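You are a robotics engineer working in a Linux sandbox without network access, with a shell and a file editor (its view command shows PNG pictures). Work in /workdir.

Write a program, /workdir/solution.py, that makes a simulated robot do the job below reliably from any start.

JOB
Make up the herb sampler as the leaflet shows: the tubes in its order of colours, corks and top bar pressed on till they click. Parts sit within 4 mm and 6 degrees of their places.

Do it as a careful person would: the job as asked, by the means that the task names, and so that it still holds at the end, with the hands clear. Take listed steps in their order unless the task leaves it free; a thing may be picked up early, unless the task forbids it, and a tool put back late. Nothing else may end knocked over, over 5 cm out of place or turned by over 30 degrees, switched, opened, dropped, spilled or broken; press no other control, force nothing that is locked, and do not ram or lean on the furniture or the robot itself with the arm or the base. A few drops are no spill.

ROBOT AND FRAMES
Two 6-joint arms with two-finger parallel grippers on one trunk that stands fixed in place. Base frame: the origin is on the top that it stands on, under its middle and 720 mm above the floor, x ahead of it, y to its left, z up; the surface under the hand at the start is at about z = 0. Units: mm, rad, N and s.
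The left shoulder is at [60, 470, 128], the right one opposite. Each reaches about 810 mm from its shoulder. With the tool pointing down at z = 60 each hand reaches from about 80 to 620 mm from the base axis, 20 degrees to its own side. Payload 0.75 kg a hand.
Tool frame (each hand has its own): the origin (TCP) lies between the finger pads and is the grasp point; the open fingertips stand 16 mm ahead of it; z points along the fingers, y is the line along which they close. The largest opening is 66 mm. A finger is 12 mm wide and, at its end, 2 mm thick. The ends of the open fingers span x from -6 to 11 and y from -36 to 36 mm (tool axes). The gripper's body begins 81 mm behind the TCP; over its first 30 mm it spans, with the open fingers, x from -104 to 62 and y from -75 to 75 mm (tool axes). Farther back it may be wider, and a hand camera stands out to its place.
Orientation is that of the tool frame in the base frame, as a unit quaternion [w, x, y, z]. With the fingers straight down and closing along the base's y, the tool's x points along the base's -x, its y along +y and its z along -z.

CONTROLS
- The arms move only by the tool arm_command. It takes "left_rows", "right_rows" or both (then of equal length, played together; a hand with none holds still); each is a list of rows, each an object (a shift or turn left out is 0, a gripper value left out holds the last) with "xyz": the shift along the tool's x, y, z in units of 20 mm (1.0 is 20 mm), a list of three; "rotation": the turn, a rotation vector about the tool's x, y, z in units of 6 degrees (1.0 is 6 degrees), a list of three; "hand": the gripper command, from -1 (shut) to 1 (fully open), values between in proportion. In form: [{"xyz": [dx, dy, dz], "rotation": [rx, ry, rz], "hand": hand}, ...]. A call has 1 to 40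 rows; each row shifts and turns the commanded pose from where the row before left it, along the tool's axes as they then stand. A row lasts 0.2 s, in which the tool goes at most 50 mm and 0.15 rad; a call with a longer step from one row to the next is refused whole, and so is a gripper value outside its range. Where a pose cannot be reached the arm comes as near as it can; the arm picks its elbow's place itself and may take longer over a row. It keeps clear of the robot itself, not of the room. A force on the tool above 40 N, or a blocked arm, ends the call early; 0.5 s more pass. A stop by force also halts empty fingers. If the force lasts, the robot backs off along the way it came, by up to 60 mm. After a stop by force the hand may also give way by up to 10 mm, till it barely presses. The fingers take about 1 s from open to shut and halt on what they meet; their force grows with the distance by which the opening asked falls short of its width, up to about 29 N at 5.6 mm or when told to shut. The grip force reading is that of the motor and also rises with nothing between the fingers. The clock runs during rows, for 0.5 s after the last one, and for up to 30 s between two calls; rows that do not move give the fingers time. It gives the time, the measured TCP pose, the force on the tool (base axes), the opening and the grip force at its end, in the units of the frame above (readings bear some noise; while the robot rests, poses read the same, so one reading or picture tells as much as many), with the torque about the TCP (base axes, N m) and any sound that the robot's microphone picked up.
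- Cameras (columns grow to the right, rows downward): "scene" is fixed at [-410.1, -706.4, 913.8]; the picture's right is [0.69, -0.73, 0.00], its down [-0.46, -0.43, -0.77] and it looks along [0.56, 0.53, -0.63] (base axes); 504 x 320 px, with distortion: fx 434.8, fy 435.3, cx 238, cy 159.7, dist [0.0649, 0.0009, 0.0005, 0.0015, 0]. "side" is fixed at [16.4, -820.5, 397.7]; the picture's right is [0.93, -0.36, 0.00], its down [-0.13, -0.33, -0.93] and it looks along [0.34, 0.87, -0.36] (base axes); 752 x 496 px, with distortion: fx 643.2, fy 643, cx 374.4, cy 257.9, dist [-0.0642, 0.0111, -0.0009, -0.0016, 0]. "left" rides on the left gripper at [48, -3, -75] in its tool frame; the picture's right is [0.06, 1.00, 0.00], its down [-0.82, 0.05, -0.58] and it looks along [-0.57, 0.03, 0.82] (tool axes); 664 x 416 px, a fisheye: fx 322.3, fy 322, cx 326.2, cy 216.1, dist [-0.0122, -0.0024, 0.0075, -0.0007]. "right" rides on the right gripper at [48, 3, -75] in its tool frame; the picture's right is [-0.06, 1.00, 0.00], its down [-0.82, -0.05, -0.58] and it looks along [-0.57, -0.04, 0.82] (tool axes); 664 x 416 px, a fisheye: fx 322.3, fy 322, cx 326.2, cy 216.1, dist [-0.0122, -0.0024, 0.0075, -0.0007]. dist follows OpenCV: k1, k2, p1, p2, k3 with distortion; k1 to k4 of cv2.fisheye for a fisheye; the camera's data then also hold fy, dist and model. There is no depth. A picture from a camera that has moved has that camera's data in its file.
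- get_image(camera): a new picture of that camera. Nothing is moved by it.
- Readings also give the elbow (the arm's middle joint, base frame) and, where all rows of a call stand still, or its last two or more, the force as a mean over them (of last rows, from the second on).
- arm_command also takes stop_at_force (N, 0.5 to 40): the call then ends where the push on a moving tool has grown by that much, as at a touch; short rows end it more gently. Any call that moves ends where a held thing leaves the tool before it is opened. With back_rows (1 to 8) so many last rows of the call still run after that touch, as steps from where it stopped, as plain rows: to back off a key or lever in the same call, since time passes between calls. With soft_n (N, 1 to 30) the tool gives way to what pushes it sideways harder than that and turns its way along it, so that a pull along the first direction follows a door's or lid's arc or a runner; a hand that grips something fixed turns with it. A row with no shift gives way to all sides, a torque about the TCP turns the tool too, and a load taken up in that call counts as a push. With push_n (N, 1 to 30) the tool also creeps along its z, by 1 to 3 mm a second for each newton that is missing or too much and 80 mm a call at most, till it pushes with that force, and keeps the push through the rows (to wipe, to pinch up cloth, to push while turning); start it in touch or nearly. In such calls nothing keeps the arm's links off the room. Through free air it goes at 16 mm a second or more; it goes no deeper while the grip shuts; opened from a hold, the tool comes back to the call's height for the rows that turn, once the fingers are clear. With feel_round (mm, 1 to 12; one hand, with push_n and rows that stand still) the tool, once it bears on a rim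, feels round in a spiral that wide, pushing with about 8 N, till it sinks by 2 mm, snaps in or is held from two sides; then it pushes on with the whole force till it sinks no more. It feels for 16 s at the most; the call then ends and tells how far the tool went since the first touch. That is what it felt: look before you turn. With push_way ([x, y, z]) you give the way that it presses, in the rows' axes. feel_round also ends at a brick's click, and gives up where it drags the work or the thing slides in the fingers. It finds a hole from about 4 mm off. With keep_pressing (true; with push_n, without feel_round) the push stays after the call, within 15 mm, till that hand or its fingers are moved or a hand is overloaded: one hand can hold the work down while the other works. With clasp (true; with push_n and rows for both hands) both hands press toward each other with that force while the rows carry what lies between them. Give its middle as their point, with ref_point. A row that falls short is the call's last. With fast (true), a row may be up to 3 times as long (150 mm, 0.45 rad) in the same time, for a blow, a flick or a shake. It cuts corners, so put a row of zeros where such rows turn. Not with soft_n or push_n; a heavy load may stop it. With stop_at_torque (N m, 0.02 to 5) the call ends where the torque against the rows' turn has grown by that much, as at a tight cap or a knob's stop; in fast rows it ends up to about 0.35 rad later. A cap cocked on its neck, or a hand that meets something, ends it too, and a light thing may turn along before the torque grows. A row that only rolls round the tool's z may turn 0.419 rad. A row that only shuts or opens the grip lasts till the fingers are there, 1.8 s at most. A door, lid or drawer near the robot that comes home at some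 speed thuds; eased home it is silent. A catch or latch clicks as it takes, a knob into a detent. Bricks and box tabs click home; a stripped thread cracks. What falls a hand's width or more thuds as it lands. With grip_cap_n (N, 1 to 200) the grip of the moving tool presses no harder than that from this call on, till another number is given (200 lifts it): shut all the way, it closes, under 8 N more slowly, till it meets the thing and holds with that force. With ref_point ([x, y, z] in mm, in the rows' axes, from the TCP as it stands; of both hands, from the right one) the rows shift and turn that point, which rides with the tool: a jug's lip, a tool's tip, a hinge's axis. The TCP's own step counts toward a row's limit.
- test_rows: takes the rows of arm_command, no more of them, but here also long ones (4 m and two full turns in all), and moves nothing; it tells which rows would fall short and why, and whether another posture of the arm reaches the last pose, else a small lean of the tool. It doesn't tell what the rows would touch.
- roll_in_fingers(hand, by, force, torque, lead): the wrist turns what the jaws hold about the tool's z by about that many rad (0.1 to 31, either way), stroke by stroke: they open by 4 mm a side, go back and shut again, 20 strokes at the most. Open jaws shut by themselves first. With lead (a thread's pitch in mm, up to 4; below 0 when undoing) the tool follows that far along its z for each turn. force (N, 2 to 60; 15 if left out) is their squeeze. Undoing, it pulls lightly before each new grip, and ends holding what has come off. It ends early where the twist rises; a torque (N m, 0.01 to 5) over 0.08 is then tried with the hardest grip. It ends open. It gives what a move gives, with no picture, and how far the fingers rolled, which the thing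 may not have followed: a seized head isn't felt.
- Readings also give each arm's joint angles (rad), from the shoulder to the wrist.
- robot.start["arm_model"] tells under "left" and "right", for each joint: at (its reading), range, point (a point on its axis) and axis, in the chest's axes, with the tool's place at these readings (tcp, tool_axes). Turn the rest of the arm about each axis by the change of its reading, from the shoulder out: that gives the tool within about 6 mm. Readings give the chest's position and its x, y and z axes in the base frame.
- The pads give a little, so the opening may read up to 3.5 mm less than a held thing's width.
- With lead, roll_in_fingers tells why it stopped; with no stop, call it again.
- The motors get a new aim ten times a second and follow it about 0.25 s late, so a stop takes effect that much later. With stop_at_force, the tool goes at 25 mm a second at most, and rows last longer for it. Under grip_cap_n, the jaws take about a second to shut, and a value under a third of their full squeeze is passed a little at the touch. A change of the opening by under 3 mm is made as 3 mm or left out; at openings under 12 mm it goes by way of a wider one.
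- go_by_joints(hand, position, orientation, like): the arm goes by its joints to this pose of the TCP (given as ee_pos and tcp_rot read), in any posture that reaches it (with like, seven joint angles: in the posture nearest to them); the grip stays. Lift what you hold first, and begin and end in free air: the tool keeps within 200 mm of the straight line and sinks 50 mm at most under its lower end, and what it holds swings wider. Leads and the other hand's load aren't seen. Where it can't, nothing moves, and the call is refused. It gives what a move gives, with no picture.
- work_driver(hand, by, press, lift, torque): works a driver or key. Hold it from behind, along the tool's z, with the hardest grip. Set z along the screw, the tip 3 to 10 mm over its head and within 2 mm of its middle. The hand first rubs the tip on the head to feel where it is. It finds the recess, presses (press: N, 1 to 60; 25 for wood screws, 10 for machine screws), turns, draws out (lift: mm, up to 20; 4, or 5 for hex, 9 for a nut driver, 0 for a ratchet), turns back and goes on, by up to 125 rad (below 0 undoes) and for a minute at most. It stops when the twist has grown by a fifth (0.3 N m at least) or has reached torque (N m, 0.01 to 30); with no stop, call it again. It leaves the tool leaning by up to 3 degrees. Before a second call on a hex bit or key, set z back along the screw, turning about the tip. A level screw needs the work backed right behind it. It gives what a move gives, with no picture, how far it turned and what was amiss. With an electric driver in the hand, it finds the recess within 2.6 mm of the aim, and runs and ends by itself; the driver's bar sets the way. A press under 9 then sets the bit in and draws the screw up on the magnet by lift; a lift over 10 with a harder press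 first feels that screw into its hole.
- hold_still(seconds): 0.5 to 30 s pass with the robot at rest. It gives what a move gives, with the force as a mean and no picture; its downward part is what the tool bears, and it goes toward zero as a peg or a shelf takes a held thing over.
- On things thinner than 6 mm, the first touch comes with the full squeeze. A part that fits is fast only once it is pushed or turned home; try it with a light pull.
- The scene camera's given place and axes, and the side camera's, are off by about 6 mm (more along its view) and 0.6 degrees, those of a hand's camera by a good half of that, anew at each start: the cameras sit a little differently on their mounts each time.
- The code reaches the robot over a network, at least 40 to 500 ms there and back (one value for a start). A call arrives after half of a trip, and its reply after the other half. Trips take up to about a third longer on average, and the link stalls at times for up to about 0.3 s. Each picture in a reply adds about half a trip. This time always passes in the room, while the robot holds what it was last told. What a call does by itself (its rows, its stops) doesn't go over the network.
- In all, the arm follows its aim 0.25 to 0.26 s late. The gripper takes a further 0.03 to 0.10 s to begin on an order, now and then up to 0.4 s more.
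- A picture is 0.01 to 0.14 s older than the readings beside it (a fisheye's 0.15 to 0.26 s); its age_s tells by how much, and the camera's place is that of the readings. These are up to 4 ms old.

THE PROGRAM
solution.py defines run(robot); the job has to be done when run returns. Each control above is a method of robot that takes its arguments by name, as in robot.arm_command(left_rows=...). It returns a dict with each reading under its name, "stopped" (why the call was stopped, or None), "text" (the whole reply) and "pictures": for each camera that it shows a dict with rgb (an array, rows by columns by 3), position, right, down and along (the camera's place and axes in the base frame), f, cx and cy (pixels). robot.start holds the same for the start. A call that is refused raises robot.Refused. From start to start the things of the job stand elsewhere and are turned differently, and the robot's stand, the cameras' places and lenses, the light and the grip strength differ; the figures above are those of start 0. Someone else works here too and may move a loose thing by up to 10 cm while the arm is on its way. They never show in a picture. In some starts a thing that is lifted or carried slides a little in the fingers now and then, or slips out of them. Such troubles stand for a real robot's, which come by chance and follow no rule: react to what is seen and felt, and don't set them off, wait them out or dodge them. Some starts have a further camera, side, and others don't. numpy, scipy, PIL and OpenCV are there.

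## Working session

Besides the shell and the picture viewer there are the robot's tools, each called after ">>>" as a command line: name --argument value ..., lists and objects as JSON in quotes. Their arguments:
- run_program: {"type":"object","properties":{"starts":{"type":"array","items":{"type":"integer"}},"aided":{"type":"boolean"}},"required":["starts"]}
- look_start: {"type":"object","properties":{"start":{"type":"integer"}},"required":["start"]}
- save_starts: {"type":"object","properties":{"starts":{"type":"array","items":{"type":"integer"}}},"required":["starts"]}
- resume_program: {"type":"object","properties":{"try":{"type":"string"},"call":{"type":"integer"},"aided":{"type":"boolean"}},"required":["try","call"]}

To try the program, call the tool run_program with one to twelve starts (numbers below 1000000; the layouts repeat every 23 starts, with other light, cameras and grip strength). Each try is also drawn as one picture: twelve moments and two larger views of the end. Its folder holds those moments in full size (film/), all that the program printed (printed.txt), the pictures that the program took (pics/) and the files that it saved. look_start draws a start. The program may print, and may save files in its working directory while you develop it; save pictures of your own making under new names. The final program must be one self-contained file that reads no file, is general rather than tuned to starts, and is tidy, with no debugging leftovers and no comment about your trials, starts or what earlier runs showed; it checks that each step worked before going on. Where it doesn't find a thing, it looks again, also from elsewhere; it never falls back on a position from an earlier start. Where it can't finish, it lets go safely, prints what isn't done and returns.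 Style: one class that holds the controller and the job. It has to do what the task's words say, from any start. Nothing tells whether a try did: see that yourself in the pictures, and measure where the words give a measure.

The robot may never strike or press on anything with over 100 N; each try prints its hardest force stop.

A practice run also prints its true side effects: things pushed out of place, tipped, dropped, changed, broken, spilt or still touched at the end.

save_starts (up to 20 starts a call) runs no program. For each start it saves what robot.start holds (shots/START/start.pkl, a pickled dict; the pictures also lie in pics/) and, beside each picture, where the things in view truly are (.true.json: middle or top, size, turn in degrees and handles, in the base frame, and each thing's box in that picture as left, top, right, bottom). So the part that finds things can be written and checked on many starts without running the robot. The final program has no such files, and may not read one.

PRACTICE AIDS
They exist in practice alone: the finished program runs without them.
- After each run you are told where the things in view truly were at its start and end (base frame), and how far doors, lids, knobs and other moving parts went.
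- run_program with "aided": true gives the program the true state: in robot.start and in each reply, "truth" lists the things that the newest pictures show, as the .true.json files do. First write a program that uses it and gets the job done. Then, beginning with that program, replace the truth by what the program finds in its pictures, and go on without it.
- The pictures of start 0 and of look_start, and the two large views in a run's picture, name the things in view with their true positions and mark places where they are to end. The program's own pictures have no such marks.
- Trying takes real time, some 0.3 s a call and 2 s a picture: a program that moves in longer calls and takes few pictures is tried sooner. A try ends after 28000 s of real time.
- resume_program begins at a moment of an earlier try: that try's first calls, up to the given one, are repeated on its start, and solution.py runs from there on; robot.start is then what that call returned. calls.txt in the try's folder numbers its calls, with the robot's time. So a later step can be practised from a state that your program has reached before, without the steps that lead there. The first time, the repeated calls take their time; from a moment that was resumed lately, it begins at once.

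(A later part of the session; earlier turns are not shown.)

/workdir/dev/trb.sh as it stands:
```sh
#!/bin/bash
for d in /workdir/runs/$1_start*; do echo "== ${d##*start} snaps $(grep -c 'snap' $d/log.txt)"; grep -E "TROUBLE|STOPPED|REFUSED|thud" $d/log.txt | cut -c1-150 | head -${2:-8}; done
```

>>> run_program --starts '[192,193,194,195,196,197,198,199,200,201,202,203]'

```text
start 192: the program ran to its end; ended at 858 s after 505 calls; force stops 0; side effects: none; picture: runs/045_start192/film.png
truly, at the start (base frame, mm): teak tube stand middle [316.0, 81.0, 73.0], turned -81.0 degrees; moringa tube middle [399.0, 424.0, 61.0], turned -95.0 degrees; roselle tube middle [339.0, 430.0, 61.0], turned -95.0 degrees; lemongrass tube middle [388.0, 309.0, 61.0], turned -95.0 degrees; blue pea tube middle [334.0, 372.0, 61.0], turned -95.0 degrees; turmeric tube middle [329.0, 314.0, 61.0], turned -95.0 degrees; basil tube middle [394.0, 366.0, 61.0], turned -95.0 degrees; cork middle [285.0, -146.0, 18.0], turned -142.0 degrees; cork middle [308.0, -203.0, 18.0], turned 89.0 degrees; cork middle [308.0, -259.0, 18.0], turned 89.0 degrees; cork middle [352.0, -163.0, 18.0], turned -3.0 degrees; cork middle [368.0, -203.0, 18.0], turned 89.0 degrees; cork middle [378.0, -314.0, 13.0], turned 178.0 degrees; top bar middle [432.0, 81.0, 8.0], turned 84.0 degrees; small parts board middle [338.0, -203.0, 3.0], turned -91.0 degrees; filling block middle [364.0, 369.0, 13.0], turned -95.0 degrees
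truly, at the end (base frame, mm): teak tube stand middle [316.0, 81.0, 73.0], turned -81.0 degrees; moringa tube middle [300.0, 185.0, 65.0], turned -153.0 degrees; roselle tube middle [307.0, 143.0, 65.0], turned -102.0 degrees; lemongrass tube middle [313.0, 102.0, 65.0], turned -120.0 degrees; blue pea tube middle [320.0, 61.0, 65.0], turned -124.0 degrees; turmeric tube middle [326.0, 19.0, 65.0], turned -130.0 degrees; basil tube middle [333.0, -23.0, 65.0], turned -143.0 degrees; cork middle [320.0, 61.0, 121.0], turned -128.0 degrees; cork middle [313.0, 102.0, 121.0], turned 81.0 degrees; cork middle [307.0, 143.0, 121.0], turned 146.0 degrees; cork middle [326.0, 19.0, 121.0], turned -43.0 degrees; cork middle [333.0, -23.0, 121.0], turned 134.0 degrees; cork middle [300.0, 185.0, 121.0], turned 167.0 degrees; top bar middle [316.0, 81.0, 142.0], turned 99.0 degrees; filling block middle [364.0, 369.0, 13.0], turned -95.0 degrees; tea towel middle [347.0, -429.0, 15.0], its own corners [[223.0, -391.0, 1.0], [210.0, -513.0, 1.0], [485.0, -526.0, 1.0], [500.0, -384.0, 1.0]], 44% lying open

start 193: the program ran to its end; ended at 767 s after 487 calls; force stops 0; side effects: none; picture: runs/045_start193/film.png
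truly, at the start (base frame, mm): teak tube stand middle [330.0, 68.0, 73.0], turned -81.0 degrees; moringa tube middle [338.0, 438.0, 61.0], turned -54.0 degrees; roselle tube middle [289.0, 403.0, 61.0], turned -54.0 degrees; lemongrass tube middle [405.0, 344.0, 61.0], turned -54.0 degrees; blue pea tube middle [323.0, 356.0, 61.0], turned -54.0 degrees; turmeric tube middle [356.0, 309.0, 61.0], turned -54.0 degrees; basil tube middle [371.0, 391.0, 61.0], turned -54.0 degrees; cork middle [285.0, -154.0, 18.0], turned 99.0 degrees; cork middle [322.0, -206.0, 18.0], turned 17.0 degrees; cork middle [323.0, -266.0, 18.0], turned 36.0 degrees; cork middle [344.0, -145.0, 18.0], turned 99.0 degrees; cork middle [372.0, -185.0, 18.0], turned 177.0 degrees; cork middle [374.0, -253.0, 18.0], turned 31.0 degrees; top bar middle [446.0, 51.0, 8.0], turned -90.0 degrees; small parts board middle [323.0, -205.0, 3.0], turned -81.0 degrees; filling block middle [347.0, 374.0, 13.0], turned -54.0 degrees
truly, at the end (base frame, mm): teak tube stand middle [330.0, 68.0, 73.0], turned -81.0 degrees; moringa tube middle [314.0, 172.0, 65.0], turned -115.0 degrees; roselle tube middle [321.0, 130.0, 65.0], turned -89.0 degrees; lemongrass tube middle [327.0, 89.0, 65.0], turned -85.0 degrees; blue pea tube middle [334.0, 47.0, 65.0], turned -96.0 degrees; turmeric tube middle [340.0, 6.0, 65.0], turned -91.0 degrees; basil tube middle [346.0, -36.0, 65.0], turned -119.0 degrees; cork middle [340.0, 6.0, 121.0], turned 98.0 degrees; cork middle [327.0, 89.0, 121.0], turned 25.0 degrees; cork middle [314.0, 172.0, 121.0], turned 51.0 degrees; cork middle [334.0, 47.0, 121.0], turned 59.0 degrees; cork middle [346.0, -36.0, 121.0], turned -156.0 degrees; cork middle [321.0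, 130.0, 121.0], turned 92.0 degrees; top bar middle [330.0, 68.0, 142.0], turned -81.0 degrees; filling block middle [345.0, 374.0, 13.0], turned -55.0 degrees; tea towel middle [347.0, -429.0, 15.0], its own corners [[223.0, -391.0, 1.0], [210.0, -513.0, 1.0], [485.0, -526.0, 1.0], [499.0, -384.0, 1.0]], 44% lying open

start 194: the program ran to its end; ended at 2026 s after 1128 calls; force stops 14, the hardest at 40 N; side effects: none; picture: runs/045_start194/film.png
truly, at the start (base frame, mm): teak tube stand middle [349.0, 16.0, 73.0], turned -95.0 degrees; moringa tube middle [353.0, 378.0, 61.0], turned -90.0 degrees; roselle tube middle [293.0, 379.0, 61.0], turned -90.0 degrees; lemongrass tube middle [353.0, 262.0, 61.0], turned -90.0 degrees; blue pea tube middle [293.0, 321.0, 61.0], turned -90.0 degrees; turmeric tube middle [293.0, 263.0, 61.0], turned -90.0 degrees; basil tube middle [353.0, 320.0, 61.0], turned -90.0 degrees; cork middle [277.0, -186.0, 13.0], turned -143.0 degrees; cork middle [311.0, -260.0, 18.0], turned 16.0 degrees; cork middle [336.0, -344.0, 18.0], turned 174.0 degrees; cork middle [368.0, -215.0, 18.0], turned 95.0 degrees; cork middle [389.0, -257.0, 18.0], turned 72.0 degrees; cork middle [271.0, -319.0, 12.0], turned 17.0 degrees; top bar middle [441.0, 144.0, 8.0], turned -92.0 degrees; small parts board middle [343.0, -273.0, 3.0], turned -85.0 degrees; filling block middle [323.0, 320.0, 13.0], turned -90.0 degrees
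truly, at the end (base frame, mm): teak tube stand middle [298.0, -33.0, 73.0], turned -177.0 degrees; moringa tube middle [402.0, -28.0, 65.0], turned 127.0 degrees; roselle tube middle [360.0, -30.0, 65.0], turned 149.0 degrees; lemongrass tube middle [318.0, -32.0, 65.0], turned 172.0 degrees; blue pea tube middle [276.0, -35.0, 65.0], turned 141.0 degrees; turmeric tube middle [234.0, -37.0, 65.0], turned 177.0 degrees; basil tube middle [193.0, -39.0, 65.0], turned 149.0 degrees; cork middle [402.0, -28.0, 121.0], turned 122.0 degrees; cork middle [193.0, -39.0, 121.0], turned -53.0 degrees; cork middle [360.0, -30.0, 121.0], turned -176.0 degrees; cork middle [276.0, -35.0, 121.0], turned -17.0 degrees; cork middle [234.0, -37.0, 121.0], turned 10.0 degrees; cork middle [318.0, -32.0, 121.0], turned -47.0 degrees; top bar middle [298.0, -33.0, 142.0], turned -177.0 degrees; filling block middle [323.0, 320.0, 13.0], turned -90.0 degrees; small parts board middle [340.0, -305.0, 3.0], turned -79.0 degrees
Stopped, because stopped in row 4 (right hand): the force on the tool passed its limit at 40 N (the readings are from after the stop); the commanded pose is now the measured one. Not done: top bar.

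start 195: the program ran to its end; ended at 985 s after 508 calls; force stops 0; side effects: none; picture: runs/045_start195/film.png
truly, at the start (base frame, mm): teak tube stand middle [273.0, 106.0, 73.0], turned 100.0 degrees; moringa tube middle [351.0, 465.0, 61.0], turned -89.0 degrees; roselle tube middle [291.0, 464.0, 61.0], turned -89.0 degrees; lemongrass tube middle [352.0, 349.0, 61.0], turned -89.0 degrees; blue pea tube middle [291.0, 406.0, 61.0], turned -89.0 degrees; turmeric tube middle [292.0, 348.0, 61.0], turned -89.0 degrees; basil tube middle [351.0, 407.0, 61.0], turned -89.0 degrees; cork middle [308.0, -144.0, 18.0], turned 90.0 degrees; cork middle [308.0, -200.0, 18.0], turned 90.0 degrees; cork middle [311.0, -297.0, 13.0], turned -17.0 degrees; cork middle [368.0, -144.0, 18.0], turned 90.0 degrees; cork middle [364.0, -209.0, 18.0], turned 134.0 degrees; cork middle [368.0, -256.0, 18.0], turned 90.0 degrees; top bar middle [449.0, -5.0, 8.0], turned 76.0 degrees; filling block middle [321.0, 406.0, 13.0], turned -89.0 degrees; small parts board middle [338.0, -200.0, 3.0], turned -90.0 degrees
truly, at the end (base frame, mm): teak tube stand middle [273.0, 106.0, 73.0], turned 100.0 degrees; moringa tube middle [292.0, 2.0, 65.0], turned -152.0 degrees; roselle tube middle [285.0, 44.0, 65.0], turned -152.0 degrees; lemongrass tube middle [277.0, 85.0, 65.0], turned -132.0 degrees; blue pea tube middle [270.0, 126.0, 65.0], turned -138.0 degrees; turmeric tube middle [262.0, 168.0, 65.0], turned -111.0 degrees; basil tube middle [254.0, 209.0, 65.0], turned -141.0 degrees; cork middle [277.0, 85.0, 121.0], turned 113.0 degrees; cork middle [292.0, 2.0, 121.0], turned 113.0 degrees; cork middle [254.0, 209.0, 121.0], turned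 -19.0 degrees; cork middle [285.0, 44.0, 121.0], turned 128.0 degrees; cork middle [270.0, 126.0, 121.0], turned 134.0 degrees; cork middle [262.0, 168.0, 121.0], turned 125.0 degrees; top bar middle [273.0, 106.0, 142.0], turned 100.0 degrees; filling block middle [321.0, 406.0, 13.0], turned -89.0 degrees; tea towel middle [347.0, -429.0, 15.0], its own corners [[223.0, -391.0, 1.0], [210.0, -513.0, 1.0], [485.0, -526.0, 1.0], [499.0, -384.0, 1.0]], 44% lying open

start 196: the program ran to its end; ended at 950 s after 529 calls; force stops 0; side effects: none; picture: runs/045_start196/film.png
truly, at the start (base frame, mm): teak tube stand middle [306.0, 23.0, 73.0], turned 100.0 degrees; moringa tube middle [389.0, 408.0, 61.0], turned -82.0 degrees; roselle tube middle [329.0, 399.0, 61.0], turned -82.0 degrees; lemongrass tube middle [405.0, 293.0, 61.0], turned -82.0 degrees; blue pea tube middle [338.0, 342.0, 61.0], turned -82.0 degrees; turmeric tube middle [346.0, 285.0, 61.0], turned -82.0 degrees; basil tube middle [397.0, 350.0, 61.0], turned -82.0 degrees; cork middle [266.0, -176.0, 13.0], turned 93.0 degrees; cork middle [320.0, -259.0, 18.0], turned 172.0 degrees; cork middle [308.0, -306.0, 18.0], turned 90.0 degrees; cork middle [380.0, -173.0, 18.0], turned -12.0 degrees; cork middle [368.0, -250.0, 18.0], turned 90.0 degrees; cork middle [366.0, -350.0, 14.0], turned 0.0 degrees; top bar middle [456.0, -126.0, 8.0], turned -79.0 degrees; small parts board middle [338.0, -250.0, 3.0], turned -90.0 degrees; filling block middle [367.0, 346.0, 13.0], turned -82.0 degrees
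truly, at the end (base frame, mm): teak tube stand middle [306.0, 22.0, 73.0], turned 100.0 degrees; moringa tube middle [325.0, -81.0, 65.0], turned -136.0 degrees; roselle tube middle [317.0, -40.0, 65.0], turned -132.0 degrees; lemongrass tube middle [309.0, 2.0, 65.0], turned -119.0 degrees; blue pea tube middle [302.0, 43.0, 65.0], turned -125.0 degrees; turmeric tube middle [295.0, 84.0, 65.0], turned -113.0 degrees; basil tube middle [287.0, 126.0, 65.0], turned -127.0 degrees; cork middle [295.0, 84.0, 121.0], turned 121.0 degrees; cork middle [325.0, -81.0, 121.0], turned -156.0 degrees; cork middle [302.0, 43.0, 121.0], turned 128.0 degrees; cork middle [309.0, 2.0, 121.0], turned -29.0 degrees; cork middle [317.0, -40.0, 121.0], turned 109.0 degrees; cork middle [287.0, 126.0, 121.0], turned 90.0 degrees; top bar middle [306.0, 22.0, 142.0], turned -80.0 degrees; filling block middle [366.0, 346.0, 13.0], turned -82.0 degrees; tea towel middle [347.0, -479.0, 15.0], its own corners [[223.0, -441.0, 1.0], [210.0, -563.0, 1.0], [485.0, -576.0, 1.0], [499.0, -434.0, 1.0]], 44% lying open

start 197: the program ran to its end; ended at 858 s after 508 calls; force stops 0; side effects: none; picture: runs/045_start197/film.png
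truly, at the start (base frame, mm): teak tube stand middle [330.0, -3.0, 73.0], turned -89.0 degrees; moringa tube middle [403.0, 326.0, 61.0], turned -90.0 degrees; roselle tube middle [343.0, 326.0, 61.0], turned -90.0 degrees; lemongrass tube middle [404.0, 210.0, 61.0], turned -90.0 degrees; blue pea tube middle [344.0, 268.0, 61.0], turned -90.0 degrees; turmeric tube middle [344.0, 210.0, 61.0], turned -90.0 degrees; basil tube middle [404.0, 268.0, 61.0], turned -90.0 degrees; cork middle [322.0, -231.0, 18.0], turned -139.0 degrees; cork middle [269.0, -343.0, 12.0], turned -176.0 degrees; cork middle [319.0, -399.0, 13.0], turned -156.0 degrees; cork middle [368.0, -244.0, 18.0], turned 90.0 degrees; cork middle [368.0, -300.0, 18.0], turned 90.0 degrees; cork middle [368.0, -356.0, 18.0], turned 90.0 degrees; top bar middle [446.0, -15.0, 8.0], turned -97.0 degrees; filling block middle [374.0, 268.0, 13.0], turned -90.0 degrees; small parts board middle [338.0, -300.0, 3.0], turned -90.0 degrees
truly, at the end (base frame, mm): teak tube stand middle [330.0, -3.0, 73.0], turned -89.0 degrees; moringa tube middle [330.0, 102.0, 65.0], turned -146.0 degrees; roselle tube middle [330.0, 60.0, 65.0], turned -122.0 degrees; lemongrass tube middle [330.0, 18.0, 65.0], turned -111.0 degrees; blue pea tube middle [331.0, -24.0, 65.0], turned -127.0 degrees; turmeric tube middle [331.0, -66.0, 65.0], turned -105.0 degrees; basil tube middle [332.0, -108.0, 65.0], turned -133.0 degrees; cork middle [331.0, -24.0, 121.0], turned -108.0 degrees; cork middle [330.0, 18.0, 121.0], turned -145.0 degrees; cork middle [330.0, 102.0, 121.0], turned 31.0 degrees; cork middle [331.0, -66.0, 121.0], turned 115.0 degrees; cork middle [332.0, -108.0, 121.0], turned 122.0 degrees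; cork middle [330.0, 60.0, 121.0], turned 127.0 degrees; top bar middle [330.0, -3.0, 142.0], turned -89.0 degrees; small parts board middle [338.0, -300.0, 3.0], turned -90.0 degrees; filling block middle [374.0, 268.0, 13.0], turned -90.0 degrees

start 198: the program ran to its end; ended at 1117 s after 536 calls; force stops 0; side effects: none; picture: runs/045_start198/film.png
truly, at the start (base frame, mm): teak tube stand middle [340.0, 37.0, 73.0], turned -92.0 degrees; moringa tube middle [361.0, 402.0, 61.0], turned -88.0 degrees; roselle tube middle [301.0, 399.0, 61.0], turned -88.0 degrees; lemongrass tube middle [366.0, 286.0, 61.0], turned -88.0 degrees; blue pea tube middle [303.0, 341.0, 61.0], turned -88.0 degrees; turmeric tube middle [306.0, 283.0, 61.0], turned -88.0 degrees; basil tube middle [363.0, 344.0, 61.0], turned -88.0 degrees; cork middle [296.0, -216.0, 18.0], turned 98.0 degrees; cork middle [293.0, -284.0, 18.0], turned -24.0 degrees; cork middle [312.0, -326.0, 18.0], turned 98.0 degrees; cork middle [355.0, -207.0, 18.0], turned 98.0 degrees; cork middle [383.0, -254.0, 18.0], turned 12.0 degrees; cork middle [371.0, -318.0, 18.0], turned 98.0 degrees; top bar middle [444.0, 98.0, 8.0], turned -83.0 degrees; small parts board middle [333.0, -267.0, 3.0], turned -82.0 degrees; filling block middle [333.0, 343.0, 13.0], turned -88.0 degrees
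truly, at the end (base frame, mm): teak tube stand middle [340.0, 37.0, 73.0], turned -92.0 degrees; moringa tube middle [343.0, 143.0, 65.0], turned -152.0 degrees; roselle tube middle [342.0, 101.0, 65.0], turned -134.0 degrees; lemongrass tube middle [341.0, 59.0, 65.0], turned -117.0 degrees; blue pea tube middle [339.0, 16.0, 65.0], turned -137.0 degrees; turmeric tube middle [339.0, -26.0, 65.0], turned -97.0 degrees; basil tube middle [336.0, -68.0, 65.0], turned -127.0 degrees; cork middle [339.0, -26.0, 121.0], turned 109.0 degrees; cork middle [341.0, 59.0, 121.0], turned -49.0 degrees; cork middle [343.0, 143.0, 121.0], turned 110.0 degrees; cork middle [339.0, 16.0, 121.0], turned 130.0 degrees; cork middle [336.0, -68.0, 121.0], turned 35.0 degrees; cork middle [342.0, 101.0, 121.0], turned 143.0 degrees; top bar middle [340.0, 37.0, 142.0], turned -92.0 degrees; filling block middle [333.0, 343.0, 13.0], turned -88.0 degrees; tea towel middle [347.0, -479.0, 15.0], its own corners [[223.0, -441.0, 1.0], [210.0, -563.0, 1.0], [485.0, -576.0, 1.0], [499.0, -434.0, 1.0]], 44% lying open

start 199: the program ran to its end; ended at 846 s after 496 calls; force stops 0; side effects: none; picture: runs/045_start199/film.png
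truly, at the start (base frame, mm): teak tube stand middle [324.0, 59.0, 73.0], turned -85.0 degrees; moringa tube middle [368.0, 406.0, 61.0], turned -74.0 degrees; roselle tube middle [310.0, 389.0, 61.0], turned -74.0 degrees; lemongrass tube middle [400.0, 295.0, 61.0], turned -74.0 degrees; blue pea tube middle [326.0, 334.0, 61.0], turned -74.0 degrees; turmeric tube middle [343.0, 278.0, 61.0], turned -74.0 degrees; basil tube middle [384.0, 350.0, 61.0], turned -74.0 degrees; cork middle [290.0, -137.0, 13.0], turned 167.0 degrees; cork middle [291.0, -240.0, 18.0], turned 83.0 degrees; cork middle [315.0, -341.0, 12.0], turned -175.0 degrees; cork middle [341.0, -170.0, 18.0], turned -165.0 degrees; cork middle [351.0, -248.0, 18.0], turned 83.0 degrees; cork middle [385.0, -303.0, 13.0], turned 107.0 degrees; top bar middle [444.0, 54.0, 8.0], turned -86.0 degrees; filling block middle [355.0, 342.0, 13.0], turned -74.0 degrees; small parts board middle [321.0, -244.0, 3.0], turned -97.0 degrees
truly, at the end (base frame, mm): teak tube stand middle [324.0, 59.0, 73.0], turned -85.0 degrees; moringa tube middle [315.0, 163.0, 65.0], turned -133.0 degrees; roselle tube middle [318.0, 122.0, 65.0], turned -112.0 degrees; lemongrass tube middle [323.0, 80.0, 65.0], turned -103.0 degrees; blue pea tube middle [326.0, 39.0, 65.0], turned -118.0 degrees; turmeric tube middle [330.0, -3.0, 65.0], turned -95.0 degrees; basil tube middle [333.0, -45.0, 65.0], turned -109.0 degrees; cork middle [318.0, 122.0, 121.0], turned 176.0 degrees; cork middle [330.0, -3.0, 121.0], turned 105.0 degrees; cork middle [323.0, 80.0, 121.0], turned -62.0 degrees; cork middle [326.0, 39.0, 121.0], turned -146.0 degrees; cork middle [333.0, -45.0, 121.0], turned 110.0 degrees; cork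 middle [315.0, 163.0, 121.0], turned -142.0 degrees; top bar middle [324.0, 59.0, 142.0], turned -85.0 degrees; filling block middle [355.0, 342.0, 13.0], turned -74.0 degrees; tea towel middle [347.0, -479.0, 15.0], its own corners [[223.0, -441.0, 1.0], [210.0, -563.0, 1.0], [485.0, -576.0, 1.0], [499.0, -434.0, 1.0]], 44% lying open

start 200: the program ran to its end; ended at 933 s after 508 calls; force stops 0; side effects: none; picture: runs/045_start200/film.png
truly, at the start (base frame, mm): teak tube stand middle [286.0, -22.0, 73.0], turned -65.0 degrees; moringa tube middle [389.0, 319.0, 61.0], turned -105.0 degrees; roselle tube middle [331.0, 334.0, 61.0], turned -105.0 degrees; lemongrass tube middle [359.0, 207.0, 61.0], turned -105.0 degrees; blue pea tube middle [316.0, 278.0, 61.0], turned -105.0 degrees; turmeric tube middle [301.0, 222.0, 61.0], turned -105.0 degrees; basil tube middle [374.0, 263.0, 61.0], turned -105.0 degrees; cork middle [303.0, -214.0, 12.0], turned 95.0 degrees; cork middle [288.0, -317.0, 14.0], turned -105.0 degrees; cork middle [352.0, -351.0, 18.0], turned 168.0 degrees; cork middle [407.0, -247.0, 18.0], turned 83.0 degrees; cork middle [401.0, -302.0, 18.0], turned 83.0 degrees; cork middle [377.0, -391.0, 12.0], turned -91.0 degrees; top bar middle [439.0, 5.0, 8.0], turned -94.0 degrees; small parts board middle [371.0, -299.0, 3.0], turned -97.0 degrees; filling block middle [345.0, 270.0, 13.0], turned -105.0 degrees
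truly, at the end (base frame, mm): teak tube stand middle [286.0, -22.0, 73.0], turned -65.0 degrees; moringa tube middle [240.0, 74.0, 65.0], turned -145.0 degrees; roselle tube middle [260.0, 35.0, 65.0], turned -143.0 degrees; lemongrass tube middle [277.0, -2.0, 65.0], turned -113.0 degrees; blue pea tube middle [295.0, -41.0, 65.0], turned -133.0 degrees; turmeric tube middle [313.0, -78.0, 65.0], turned -154.0 degrees; basil tube middle [330.0, -117.0, 65.0], turned -138.0 degrees; cork middle [295.0, -41.0, 121.0], turned 133.0 degrees; cork middle [240.0, 74.0, 121.0], turned 51.0 degrees; cork middle [277.0, -2.0, 121.0], turned -117.0 degrees; cork middle [313.0, -78.0, 121.0], turned 120.0 degrees; cork middle [330.0, -117.0, 121.0], turned 141.0 degrees; cork middle [260.0, 35.0, 121.0], turned 40.0 degrees; top bar middle [286.0, -22.0, 142.0], turned -65.0 degrees; filling block middle [343.0, 271.0, 13.0], turned -105.0 degrees; small parts board middle [371.0, -299.0, 3.0], turned -97.0 degrees

start 201: the program ran to its end; ended at 1290 s after 585 calls; force stops 1, the hardest at 40 N; side effects: none; picture: runs/045_start201/film.png
truly, at the start (base frame, mm): teak tube stand middle [352.0, 26.0, 73.0], turned -102.0 degrees; moringa tube middle [354.0, 403.0, 61.0], turned -63.0 degrees; roselle tube middle [300.0, 376.0, 61.0], turned -63.0 degrees; lemongrass tube middle [406.0, 300.0, 61.0], turned -63.0 degrees; blue pea tube middle [327.0, 324.0, 61.0], turned -63.0 degrees; turmeric tube middle [353.0, 272.0, 61.0], turned -63.0 degrees; basil tube middle [380.0, 351.0, 61.0], turned -63.0 degrees; cork middle [308.0, -194.0, 18.0], turned 90.0 degrees; cork middle [320.0, -256.0, 18.0], turned 141.0 degrees; cork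 middle [298.0, -356.0, 13.0], turned 2.0 degrees; cork middle [377.0, -145.0, 13.0], turned -18.0 degrees; cork middle [412.0, -225.0, 14.0], turned -78.0 degrees; cork middle [368.0, -306.0, 18.0], turned 90.0 degrees; top bar middle [463.0, -135.0, 8.0], turned -87.0 degrees; small parts board middle [338.0, -250.0, 3.0], turned -90.0 degrees; filling block middle [353.0, 338.0, 13.0], turned -63.0 degrees
truly, at the end (base frame, mm): teak tube stand middle [352.0, 26.0, 73.0], turned -102.0 degrees; moringa tube middle [373.0, 128.0, 65.0], turned -132.0 degrees; roselle tube middle [365.0, 87.0, 65.0], turned -113.0 degrees; lemongrass tube middle [356.0, 47.0, 65.0], turned -94.0 degrees; blue pea tube middle [348.0, 5.0, 65.0], turned -121.0 degrees; turmeric tube middle [339.0, -36.0, 65.0], turned -101.0 degrees; basil tube middle [330.0, -77.0, 65.0], turned -129.0 degrees; cork middle [348.0, 5.0, 121.0], turned 105.0 degrees; cork middle [339.0, -36.0, 121.0], turned 165.0 degrees; cork middle [373.0, 128.0, 121.0], turned -49.0 degrees; cork middle [356.0, 47.0, 121.0], turned 119.0 degrees; cork middle [365.0, 87.0, 121.0], turned -57.0 degrees; cork middle [330.0, -77.0, 121.0], turned 125.0 degrees; top bar middle [352.0, 26.0, 142.0], turned -102.0 degrees; filling block middle [353.0, 338.0, 13.0], turned -63.0 degrees; tea towel middle [347.0, -479.0, 15.0], its own corners [[223.0, -441.0, 1.0], [210.0, -563.0, 1.0], [485.0, -576.0, 1.0], [499.0, -434.0, 1.0]], 44% lying open

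start 202: the program ran to its end; ended at 971 s after 534 calls; force stops 0; side effects: none; picture: runs/045_start202/film.png
truly, at the start (base frame, mm): teak tube stand middle [283.0, 67.0, 73.0], turned -104.0 degrees; moringa tube middle [378.0, 392.0, 61.0], turned -94.0 degrees; roselle tube middle [318.0, 396.0, 61.0], turned -94.0 degrees; lemongrass tube middle [370.0, 276.0, 61.0], turned -94.0 degrees; blue pea tube middle [314.0, 338.0, 61.0], turned -94.0 degrees; turmeric tube middle [310.0, 280.0, 61.0], turned -94.0 degrees; basil tube middle [374.0, 334.0, 61.0], turned -94.0 degrees; cork middle [294.0, -207.0, 18.0], turned 23.0 degrees; cork middle [310.0, -255.0, 18.0], turned 87.0 degrees; cork middle [255.0, -318.0, 13.0], turned -89.0 degrees; cork middle [372.0, -202.0, 18.0], turned 87.0 degrees; cork middle [386.0, -244.0, 18.0], turned 5.0 degrees; cork middle [410.0, -353.0, 13.0], turned -131.0 degrees; top bar middle [443.0, 14.0, 8.0], turned -88.0 degrees; small parts board middle [340.0, -256.0, 3.0], turned -93.0 degrees; filling block middle [344.0, 336.0, 13.0], turned -94.0 degrees
truly, at the end (base frame, mm): teak tube stand middle [283.0, 67.0, 73.0], turned -104.0 degrees; moringa tube middle [307.0, 169.0, 65.0], turned -169.0 degrees; roselle tube middle [298.0, 128.0, 65.0], turned -152.0 degrees; lemongrass tube middle [288.0, 87.0, 65.0], turned -120.0 degrees; blue pea tube middle [278.0, 46.0, 65.0], turned -141.0 degrees; turmeric tube middle [268.0, 5.0, 65.0], turned -115.0 degrees; basil tube middle [258.0, -35.0, 65.0], turned -145.0 degrees; cork middle [268.0, 5.0, 121.0], turned 18.0 degrees; cork middle [288.0, 87.0, 121.0], turned 123.0 degrees; cork middle [298.0, 128.0, 121.0], turned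 -42.0 degrees; cork middle [278.0, 46.0, 121.0], turned 63.0 degrees; cork middle [258.0, -35.0, 121.0], turned 32.0 degrees; cork middle [307.0, 169.0, 121.0], turned 132.0 degrees; top bar middle [283.0, 67.0, 142.0], turned -104.0 degrees; filling block middle [344.0, 336.0, 13.0], turned -94.0 degrees; tea towel middle [347.0, -479.0, 15.0], its own corners [[223.0, -441.0, 1.0], [210.0, -563.0, 1.0], [485.0, -576.0, 1.0], [500.0, -434.0, 1.0]], 44% lying open

start 203: the program ran to its end; ended at 1059 s after 515 calls; force stops 0; side effects: none; picture: runs/045_start203/film.png
truly, at the start (base frame, mm): teak tube stand middle [327.0, 44.0, 73.0], turned -94.0 degrees; moringa tube middle [368.0, 373.0, 61.0], turned -90.0 degrees; roselle tube middle [308.0, 373.0, 61.0], turned -90.0 degrees; lemongrass tube middle [368.0, 257.0, 61.0], turned -90.0 degrees; blue pea tube middle [308.0, 315.0, 61.0], turned -90.0 degrees; turmeric tube middle [308.0, 257.0, 61.0], turned -90.0 degrees; basil tube middle [368.0, 315.0, 61.0], turned -90.0 degrees; cork middle [287.0, -147.0, 12.0], turned 84.0 degrees; cork middle [303.0, -265.0, 18.0], turned 99.0 degrees; cork middle [269.0, -345.0, 13.0], turned -70.0 degrees; cork middle [366.0, -195.0, 18.0], turned -34.0 degrees; cork middle [362.0, -255.0, 18.0], turned 99.0 degrees; cork middle [424.0, -342.0, 13.0], turned 54.0 degrees; top bar middle [443.0, 130.0, 8.0], turned -87.0 degrees; small parts board middle [332.0, -260.0, 3.0], turned -81.0 degrees; filling block middle [338.0, 315.0, 13.0], turned -90.0 degrees
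truly, at the end (base frame, mm): teak tube stand middle [327.0, 44.0, 73.0], turned -94.0 degrees; moringa tube middle [335.0, 149.0, 65.0], turned -152.0 degrees; roselle tube middle [332.0, 106.0, 65.0], turned -133.0 degrees; lemongrass tube middle [328.0, 65.0, 65.0], turned -119.0 degrees; blue pea tube middle [325.0, 23.0, 65.0], turned -119.0 degrees; turmeric tube middle [322.0, -19.0, 65.0], turned -96.0 degrees; basil tube middle [320.0, -61.0, 65.0], turned -128.0 degrees; cork middle [325.0, 23.0, 121.0], turned 25.0 degrees; cork middle [328.0, 65.0, 121.0], turned 124.0 degrees; cork middle [335.0, 149.0, 121.0], turned 25.0 degrees; cork middle [322.0, -19.0, 121.0], turned -22.0 degrees; cork middle [320.0, -61.0, 121.0], turned 118.0 degrees; cork middle [332.0, 106.0, 121.0], turned 168.0 degrees; top bar middle [327.0, 44.0, 142.0], turned -94.0 degrees; filling block middle [337.0, 316.0, 13.0], turned -90.0 degrees; tea towel middle [347.0, -479.0, 15.0], its own corners [[223.0, -441.0, 1.0], [210.0, -563.0, 1.0], [485.0, -576.0, 1.0], [499.0, -434.0, 1.0]], 44% lying open
```

```bash
cd /workdir/dev; ./trb.sh 045 | cut -c1-200
```

```text
== 192 snaps 7
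[78 136s] STOPPED arm_command stopped in row 8 (left hand): the held thing left the tool; the commanded pose is now the measured one
[78 136s] TROUBLE in take tube([335.2, 432.4, 58.3] t0) plan(L [-8, 10, 0, 0] c0) : the tube has slipped out of the fingers
[275 464s] TROUBLE in take cork([372.1, -198.6, 14.1] t1) plan(R [41, 10, 0, 0] c6) : the cork is not where it was
[318 533s] TROUBLE in take cork([309.4, -197.2, 17.2] t27) plan(R [0, 18, 0, 0] c40) : the cork is not where it was
== 193 snaps 7
== 194 snaps 7
[531 911s] STOPPED arm_command stopped in row 4 (left hand): the force on the tool passed its limit at 40 N (the readings are from after the stop); th
[531 911s] TROUBLE in thumb top bar 0 : stopped in row 4 (left hand): the force on the tool passed its limit at 40 N (the readings are from after the 
[535 914s] TROUBLE in put top bar : top bar sits askew
[543 924s] TROUBLE in take top bar([355.5, 60.4, 141.6] t0) plan(L [265, 18, 0, 0] c5) : the top bar has moved
[566 961s] TROUBLE in insert R [0.0, 0.0, 134.0] : the stand is not where it was
[628 1080s] STOPPED arm_command stopped in row 4 (right hand): the force on the tool passed its limit at 40 N (the readings are from after the stop); 
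[628 1080s] TROUBLE in survey_stand  : stopped in row 4 (right hand): the force on the tool passed its limit at 40 N (the readings are from after the 
[631 1085s] STOPPED arm_command stopped in row 8 (right hand): the force on the tool passed its limit at 40 N (the readings are from after the stop); 
== 195 snaps 7
== 196 snaps 7
[133 234s] STOPPED arm_command stopped in row 6 (left hand): the held thing left the tool; the commanded pose is now the measured one
[133 234s] TROUBLE in take tube([337.1, 343.0, 60.1] t0) plan(L [-25, 10, 0, 0] c0) : the tube has slipped out of the fingers
== 197 snaps 7
== 198 snaps 7
[69 146s] TROUBLE in survey_leaflet  : the leaflet cannot be read
== 199 snaps 7
== 200 snaps 7
[154 284s] TROUBLE in insert L [-105.0, 0.0, 10.0] : the stand is not where it was
== 201 snaps 7
[296 608s] TROUBLE in take cork([375.8, -148.6, 11.1] t93) plan(R [360, -22, 0, 0] c11) : the cork is not where it was
[323 698s] TROUBLE in take cork([230.0, 30.0, 13.8] t92) plan(L [315, 50, 0, 0] c23) : the cork is not where it was
[564 1251s] STOPPED arm_command stopped in row 4 (right hand): the force on the tool passed its limit at 40 N (the readings are from after the stop); 
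[564 1251s] TROUBLE in thumb top bar 0 : stopped in row 4 (right hand): the force on the tool passed its limit at 40 N (the readings are from after th
== 202 snaps 7
== 203 snaps 7
[359 736s] TROUBLE in take cork([215.0, -90.0, 13.8] t92) plan(R [90, 50, 0, 0] c22) : the cork has moved
```

```bash
cd /workdir/dev; n=$(grep -n "put top bar" ../runs/045_start194/log.txt | head -1 | cut -d: -f1); tail -n +$n ../runs/045_start194/log.txt | grep -v "wring" | cut -c1-150 | head -75; echo; grep -A32 "thumb top bar" ../runs/045_start201/log.txt | cut -c1-130 | head -40
```

```text
[485 833s] > put top bar
[488 838s]     track v488 [-0.0, 0.0, -0.0][-0.0, 0.0, 0.0] fit(65 0.94)
[488 838s] > take top bar([445.2, 143.8, 8.6] t0) plan(L [269, 10, -13, 0] c19)
[491 844s]     locate v491 top bar([445.7, 148.8, 15.3] t1) -> True
[493 848s]     opening 0 29.9 32.9
[496 852s]     load v496 L True [-1.3, -0.1, 7.7][-0.3, -1.9, -0.8]
[497 857s]     carry L [[350.8, 15.3, 134.0] [350.8, 15.3, 134.0]] 30 0.50 -> 0
[497 857s] > insert L [0.0, 0.0, 134.0]
[499 858s]     load v499 L True [-0.5, 0.1, 0.3][-0.2, -0.2, -0.1]
[503 865s]     track v503 [-0.1, 0.1, 0.1][-0.0, -0.0, 0.0] fit(101 0.78)
[503 865s]     load v503 R True [-0.9, 0.2, -0.2][-0.2, 1.2, -0.0]
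[504 868s]       ease [-1.3, -0.1, 0.1, -0.2] -> [-0.7, 0.3, 0.0, -0.2]
[505 869s]       ease [-0.7, 0.3, 0.0, -0.2] -> [-0.6, 0.3, -0.2, -0.2]
[506 870s]       ease [-0.6, 0.3, -0.2, -0.2] -> [3.2, -0.3, -0.0, 0.4]
[507 871s]       ease [3.2, -0.3, -0.0, 0.4] -> [-0.5, -0.7, -1.4, 0.2]
[508 872s]       ease [-0.5, -0.7, -1.4, 0.2] -> [-1.9, 1.1, -1.4, 0.1]
[509 874s]       ease [-1.9, 1.1, -1.4, 0.1] -> [-0.2, 0.4, 0.2, 0.3]
[510 875s]       ease [-0.2, 0.4, -8.8, 0.3] -> [1.9, -1.2, -1.1, -0.5]
[511 877s]       ease [1.9, -1.2, -6.0, -0.5] -> [1.5, -1.2, -3.0, -0.1]
[513 881s]       ease [1.3, -1.3, -4.4, -0.4] -> [-0.4, -0.8, -4.5, -0.5]
[516 886s]     opening 42.30 42.2 0.1
[517 889s] > inspect top bar
[519 890s]     track v519 [0.1, 0.1, -0.0][-0.0, -0.0, 0.0] fit(59 0.89)
[519 890s]     measure v519 top bar [-0.3, -0.6, 0.1][-0.6, 0.0, 0.0]
[519 890s] > thumb top bar 0
[523 898s]     track v523 [-0.1, 0.1, 0.0][-0.0, 0.0, -0.0] fit(24 1.00)
[524 900s]       ease [-0.4, 0.1, -4.6, 0.3] -> [0.3, 0.7, -1.4, 0.3]
[525 902s]       ease [0.3, 0.7, -10.4, 0.3] -> [-0.0, -0.4, -3.6, -1.0]
[525 902s]     touch [0.4, -0.0, 152.6] lean 17
[526 903s]       pressed [-0.2, -0.0, -0.2] [9.5, 0.7, 11.6]
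[527 905s]       pressed [-0.6, 0.0, -0.3] [8.0, 0.8, 14.0]
[528 906s]       pressed [-0.6, 0.1, -0.2] [1.7, -0.1, 13.4]
[529 908s]       pressed [-0.8, 0.1, -0.3] [16.5, -0.2, 24.4]
[530 909s]       pressed [-0.9, 0.0, -0.4] [15.9, 0.5, 26.5]
[531 911s] SOUND heard: snap
[531 911s] STOPPED arm_command stopped in row 4 (left hand): the force on the tool passed its limit at 40 N (the readings are from after the stop); th
[531 911s] TROUBLE in thumb top bar 0 : stopped in row 4 (left hand): the force on the tool passed its limit at 40 N (the readings are from after the 
[531 911s] > recover 
[533 913s] > put top bar
[533 913s] > inspect top bar
[535 914s]     track v535 [-0.1, -0.1, 0.0][-0.0, 0.0, -0.0] fit(26 0.96)
[535 914s]     measure v535 top bar [4.4, 44.8, -0.4][0.1, 0.1, -0.1]
[535 914s] TROUBLE in put top bar : top bar sits askew
[535 914s] > recover 
[537 916s] > put top bar
[540 920s]     track v540 [0.0, -0.0, -0.0][-0.0, 0.0, 0.0] fit(51 0.85)
[540 920s] > take top bar([355.5, 60.4, 141.6] t0) plan(L [265, 18, 0, 0] c5)
[543 924s]     locate v543 top bar([350.6, 13.8, 142.4] t0) -> True
[543 924s] TROUBLE in take top bar([355.5, 60.4, 141.6] t0) plan(L [265, 18, 0, 0] c5) : the top bar has moved
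[543 924s] > recover 
[545 926s] > put top bar
[549 937s]     track v549 [0.1, 0.2, -0.0][0.0, 0.0, 0.0] fit(51 0.82)
[549 937s] > take top bar([350.6, 13.8, 142.4] t0) plan(R [85, 18, 0, 0] c5)
[552 940s]     locate v552 top bar([351.3, 17.4, 140.7] t0) -> True
[554 945s]       ease [0.8, -0.5, 3.2, -0.2] -> [0.6, 0.5, 3.6, -0.4]
[555 946s]       ease [0.6, 0.5, 3.6, -0.4] -> [-0.7, -0.4, -0.3, 0.5]
[556 948s]     opening 0 29.0 33.0
[559 951s]     load v559 R True [-0.6, -0.1, -0.5][-0.1, 0.1, -0.0]
[560 954s]     carry R [[351.2, 15.5, 134.0] [351.2, 15.5, 134.0]] 30 0.50 -> 0
[560 954s] > insert R [0.0, 0.0, 134.0]
[562 955s]     load v562 R True [-0.2, -0.0, 0.1][0.1, -0.0, -0.0]
[566 961s]     track v566 None None
[566 961s] TROUBLE in insert R [0.0, 0.0, 134.0] : the stand is not where it was
[566 961s] > recover 
[568 963s] > survey_stand 
[572 971s]     track v572 None None
[572 971s]     find_stand v572 -> None
[575 977s]     track v575 None None
[575 977s]     find_stand v575 -> None
[578 982s]     track v578 None None
[578 982s]     find_stand v578 -> None
[581 987s]     track v581 None None
[581 987s]     find_stand v581 -> None
[584 993s]     track v584 None None
[584 993s]     find_stand v584 -> None

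[552 1227s] > thumb top bar 0
[556 1236s]     track v556 [-0.1, -0.1, -0.0][-0.0, 0.0, 0.0] fit(24 1.00)
[557 1238s]       ease [0.4, 0.8, -7.1, -0.3] -> [0.5, 0.6, -4.8, -0.2]
[558 1240s]       ease [0.5, 0.6, -4.8, -0.2] -> [0.4, 0.1, 0.9, -0.0]
[559 1242s]       ease [0.4, 0.1, -8.1, -0.0] -> [0.1, -0.6, -4.2, -0.3]
[559 1242s]     touch [0.5, 0.2, 153.2] lean 25
[560 1244s]       pressed [-0.2, 0.0, -0.3] [-0.9, 0.6, 6.9]
[561 1246s]       pressed [-0.5, -0.1, -0.4] [4.9, 1.5, 12.4]
[562 1247s]       pressed [-0.6, 0.1, -0.6] [10.6, -0.6, 17.8]
[563 1249s]       pressed [-1.2, 0.2, -0.8] [14.6, 0.8, 22.6]
[564 1251s] STOPPED arm_command stopped in row 4 (right hand): the force on the tool passed its limit at 40 N (the readings are fr
[564 1251s] TROUBLE in thumb top bar 0 : stopped in row 4 (right hand): the force on the tool passed its limit at 40 N (the readin
[564 1251s] > recover 
[566 1253s] > put top bar
[566 1253s] > inspect top bar
[568 1255s]     track v568 [0.1, 0.1, 0.0][0.0, -0.0, 0.0] fit(25 1.00)
[568 1255s]     measure v568 top bar None
[571 1260s]     track v571 [-0.1, -0.0, 0.0][-0.0, -0.0, -0.0] fit(82 0.92)
[571 1260s]     measure v571 top bar [0.7, -0.6, 0.6][0.1, -0.5, 0.1]
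[571 1260s] > thumb top bar 0
[574 1266s]     track v574 [0.1, -0.0, 0.0][0.0, -0.0, 0.0] fit(24 1.00)
[575 1268s]       ease [1.3, -0.7, -5.6, 0.0] -> [0.0, -0.4, -2.3, -0.1]
[576 1270s]       ease [0.0, -0.4, -2.3, -0.1] -> [-0.6, -0.3, -0.1, 0.1]
[577 1272s]       ease [-0.6, -0.3, -9.1, 0.1] -> [-0.9, 0.9, -4.1, 0.1]
[577 1272s]     touch [-0.7, -1.1, 153.1] lean 25
[578 1274s]       pressed [-0.0, 0.1, -0.2] [10.3, 0.3, 14.1]
[579 1276s]       pressed [-0.5, 0.1, -0.4] [7.2, 0.3, 14.0]
[580 1277s]       pressed [-1.2, 0.1, -0.6] [11.5, -0.0, 19.5]
[581 1279s]       pressed [-2.5, 0.2, -0.6] [3.4, 0.4, 19.3]
[582 1281s] SOUND heard: snap
[582 1281s]       pressed [-3.1, 0.3, -1.5] [14.4, 0.4, 25.3]
[583 1283s]       pressed [0.0, -0.4, 1.6] [-4.6, -0.7, -5.0]
[584 1285s] CHECKPOINT 584 584
[585 1290s] CHECKPOINT end 585
```

```bash
cd /workdir/dev; cat src/d_ctrl.py
```

```text
class HerbSampler:
    """The controller of both arms, what they have seen, and the job."""

    def __init__(self, robot):
        self.robot = robot
        self.reading = robot.start
        self.left, self.right = self.make_arm("left", 1, 0), self.make_arm("right", -1, 12)
        self.arms = self.left, self.right
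        # Per arm six joint offsets and six of the camera's mount; then the stand's x, y and yaw.
        self.state = np.zeros(27)
        self.state[[2, 14, 26]] = 0.014, 0.014, np.pi / 2
        per_arm = [0.012, 0.008, 0.01, 0.025, 0.025, 0.05, 3, 3, 5, 0.005, 0.005, 0.005]
        self.doubt = spread(*per_arm, *per_arm, 100, 100, 1)
        self.random = np.random.default_rng(0)
        # The loose parts that are known, the places to fill, other things to keep clear of,
        # and where the corks stood on their board.
        self.parts, self.places, self.fixtures, self.board = [], [], {}, []
        # The stretch of y in which parts were seen, and the votes for the side of the label plate.
        self.span, self.plate = (0, 0), 0
        # The part last reached for, and the point where one went missing.
        self.recent, self.lost = None, None
        # Whether the stand has to be looked for, and whether it has been found during this step.
        self.stand_lost, self.stand_sure = True, False
        self.clicked, self.setbacks, self.margin = False, 0, BODY_MARGIN

    # ------------------------------------------------------------ moving

    def make_arm(self, name, side, first):
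        start = self.robot.start
        model, chest = start["arm_model"][name], np.array(start["chest position"], float)
        axes = Rotation.from_matrix(np.transpose(model["tool_axes"])).as_matrix()
        arm = SimpleNamespace(
            name=name, side=side, offsets=slice(first, first + 6),
            mounting=slice(first + 6, first + 12), at=np.array(model["at"])[JOINTS],
            limits=np.array(model["range"])[JOINTS].T, axes=unit(np.array(model["axis"])[JOINTS]),
            points=np.array(model["point"])[JOINTS] + chest,
            tool=make_pose(chest + model["tcp"], axes), trim=np.zeros((2, 6)),
            mount=None, grey=None, load=None)
        arm.wrist, arm.limits[1, 2] = apply(inverse(arm.tool), arm.points[4]), ELBOW_FOLD
        arm.aim = self.read_pose(arm)
        return arm

    def call(self, control, **arguments):
        """Uses one of the robot's controls, listens for a click and minds what the hands hold."""
        try:
            self.reading = control(**arguments)
        except self.robot.Refused as refusal:
            raise NoWay(f"the robot refuses: {refusal}") from refusal
        self.clicked |= "snap" in self.reading["text"]
        for arm in self.arms if self.reading.get("stopped") else ():
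            arm.aim = self.read_pose(arm)
        for arm in self.arms:
            if arm.load and self.opening(arm) < arm.load.width - 7:
                name, arm.load, self.lost = arm.load.kind.name, None, self.pose(arm)[:3, 3]
                raise Trouble(f"the {name} has slipped out of the fingers")
        if self.reading.get("stopped"):
            raise Trouble(self.reading["stopped"])

    def read_pose(self, arm):
        w, *xyz = self.reading[arm.name + "_tcp_rot"]
        return make_pose(self.reading[arm.name + "_ee_pos"], Rotation.from_quat([*xyz, w]).as_matrix())

    def opening(self, arm):
        return self.reading[arm.name + "_opening"]

    def joints(self, arm):
        """The true joint angles: those of the read pose plus the calibrated offsets."""
        coarse = np.array(self.reading[arm.name + "_joint angles"])[JOINTS]
        fine = solve_joints(arm, self.read_pose(arm), coarse)
        return (coarse if fine is None else fine) + self.state[arm.offsets]

    def pose(self, arm):
        return forward(arm, self.joints(arm))[0]

    def anchor(self, arm):
        """Makes the arm's aim known again, by ordering it to where it is."""
        here = self.read_pose(arm)
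        middle, _ = friction_band(arm, here)
        aim = forward(arm, self.joints(arm) - self.state[arm.offsets] + middle)[0]
        *xyz, w = Rotation.from_matrix(aim[:3, :3]).as_quat()
        believed, arm.aim = arm.aim, aim
        try:
            self.call(self.robot.go_by_joints, hand=arm.name, position=aim[:3, 3].tolist(),
                      orientation=[float(v) for v in (w, *xyz)], like=self.reading[arm.name + "_joint angles"])
        except NoWay:
            arm.aim = believed

    def send(self, arm, aims, opening=None):
        """Plays a chain of aims as rows."""
        rows = []
        for aim in aims:
            step = gap(aim, arm.aim)
            parts = int(max(np.linalg.norm(step[:3]) / 49, np.linalg.norm(step[3:]) / 0.149)) + 1
            for _ in range(parts):
                local = step.reshape(2, 3) @ arm.aim[:3, :3] / parts
                rows.append({"xyz": (local[0] / 20).tolist(),
                             "rotation": (np.degrees(local[1]) / 6).tolist()})
                arm.aim = nudge(arm.aim, step / parts)
        if opening is not None:
            rows[0]["hand"] = 2 * opening / FULL_OPENING - 1
        for first in range(0, len(rows), 40):
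            self.call(self.robot.arm_command, **{arm.name + "_rows": rows[first:first + 40]})

    def move(self, arm, *goals, speed=32.0, opening=None, free=True):
        """Goes through the goals in straight lines, each joint's aim led across its friction band."""
        first = self.joints(arm)
        poses = [pose for leg in zip((self.pose(arm), *goals), goals) for pose in trace(arm, *leg, speed)]
        angles = follow(arm, poses, first)
        if angles is None:
            raise NoWay(f"the {arm.name} arm does not reach {goals[-1][:3, 3].round()}")
        aims, way, turning_point = [], np.zeros(6), first
        for pose, q in zip(poses, angles):
            way = np.where(abs(q - turning_point) > 6e-4, np.sign(q - turning_point), way)
            turning_point = np.where(way * (q - turning_point) > 0, q, turning_point)
            middle, half = friction_band(arm, pose)
            lead = way * half + np.where(way > 0, arm.trim[1], np.where(way < 0, arm.trim[0], 0))
            aims.append(forward(arm, q - self.state[arm.offsets] + middle + lead)[0])
        rest = forward(arm, q - self.state[arm.offsets] + middle + arm.trim.mean(0))[0]
        self.send(arm, aims + [aims[-1], rest], opening)
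        if free:
            miss = np.clip(q - self.joints(arm), -0.006, 0.006)
            arm.trim = np.clip(arm.trim + 0.3 * miss * [way < 0, way > 0], -0.012, 0.012)

    def aimed(self, arm):
        """The joint angles to which the motors are pulling."""
        q = solve_joints(arm, arm.aim, self.joints(arm))
        if q is None:
            raise Trouble(f"the {arm.name} arm is overstretched")
        return q + self.state[arm.offsets]

    def lead(self, arm, *angles):
        """Aims the motors at each set of joint angles in turn, and waits for the last."""
        aims = [forward(arm, q - self.state[arm.offsets])[0] for q in angles]
        self.send(arm, aims + aims[-1:])

    def miss(self, arm, point, goal):
        """What a point of the tool lacks of where the goal pose has it, in x, y, z, and the tool in yaw."""
        here = self.pose(arm)
        return np.r_[apply(goal, point) - apply(here, point), gap(goal, here)[5]]

    def fine_step(self, arm, point, change):
        """The turns of the shoulder and the light wrist joints that make this change of x, y, z and yaw."""
        here, jacobian = forward(arm, self.joints(arm))
        link, step = lever(here[:3, 3], apply(here, point)) @ jacobian, np.zeros(6)
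        step[FINE_JOINTS] = np.linalg.solve(link[[0, 1, 2, 5]][:, FINE_JOINTS], change)
        return step

    def ease(self, arm, point, goal):
        """Takes a point of the tool a short way. Friction holds the waist and elbow, so it does not wander."""
        miss, (middle, half) = self.miss(arm, point, goal), friction_band(arm, goal)
        miss[2] *= abs(miss[2]) > 1.0
        rest, down = self.joints(arm) + middle + arm.trim.mean(0), -np.sign(miss[2])
        aim = np.clip(self.aimed(arm), rest - half - SURPLUS, rest + half + SURPLUS)
        aim[1] += down * max(0, half[1] - down * (aim - rest)[1])
        rows = int(np.linalg.norm(miss) / 2) + 2
        self.lead(arm, *np.linspace(aim, aim + self.fine_step(arm, point, miss), rows)[1:])

    def settle(self, arm, point, goal, within):
        for _ in range(6):
            miss = self.miss(arm, point, goal)
            if np.hypot(*miss[:2]) < within and abs(miss[2]) < 2 and abs(miss[3]) < within / 100:
                return
            self.ease(arm, point, goal)

    def wring(self, arm, point, angle):
        """Twists the tool to and fro about the upright through a point of it, and keeps pushing as it did."""
        aim, step = self.aimed(arm), self.fine_step(arm, point, (0, 0, 0, angle))
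        self.lead(arm, *(aim + part * step for part in (1, 0, -1, 0) * 2))

    def set_opening(self, arm, opening):
        self.send(arm, [arm.aim], opening)

    def lower(self, arm, most):
        """Sinks until something bears the hand up, by `most` at the most."""
        goal = self.pose(arm)
        for _ in range(int(most / 6)):
            goal = shifted(goal, -6 * UP)
            self.move(arm, goal, speed=4, free=False)
            if self.pose(arm)[2, 3] - goal[2, 3] > 4.5:
                return

    def press(self, arm, point, floor):
        """Bears straight down with a point of the tool, harder and harder, until it clicks or passes `floor`.

        Each soft joint is led as far as the force bends it, and the shoulder across its friction too.
        """
        here, jacobian = forward(arm, self.joints(arm))
        give = -(lever(here[:3, 3], apply(here, point)) @ jacobian)[2] / STIFFNESS
        middle, half = friction_band(arm, here)
        free, drift = self.aimed(arm), np.zeros(4)
        for force in PRESSES:
            free += self.fine_step(arm, point, drift * (1, 1, 0, 0))
            free[1] = (self.joints(arm) + middle + half + arm.trim[1])[1]
            self.lead(arm, *np.linspace(self.aimed(arm), free + force * give, 4)[1:])
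            drift = self.miss(arm, point, here)
            if self.clicked or np.hypot(*drift[:2]) > 6 or apply(self.pose(arm), point)[2] < floor:
                break
        free[1] -= 2 * half[1]
        self.lead(arm, *np.linspace(free + force * give, free, 4))
```

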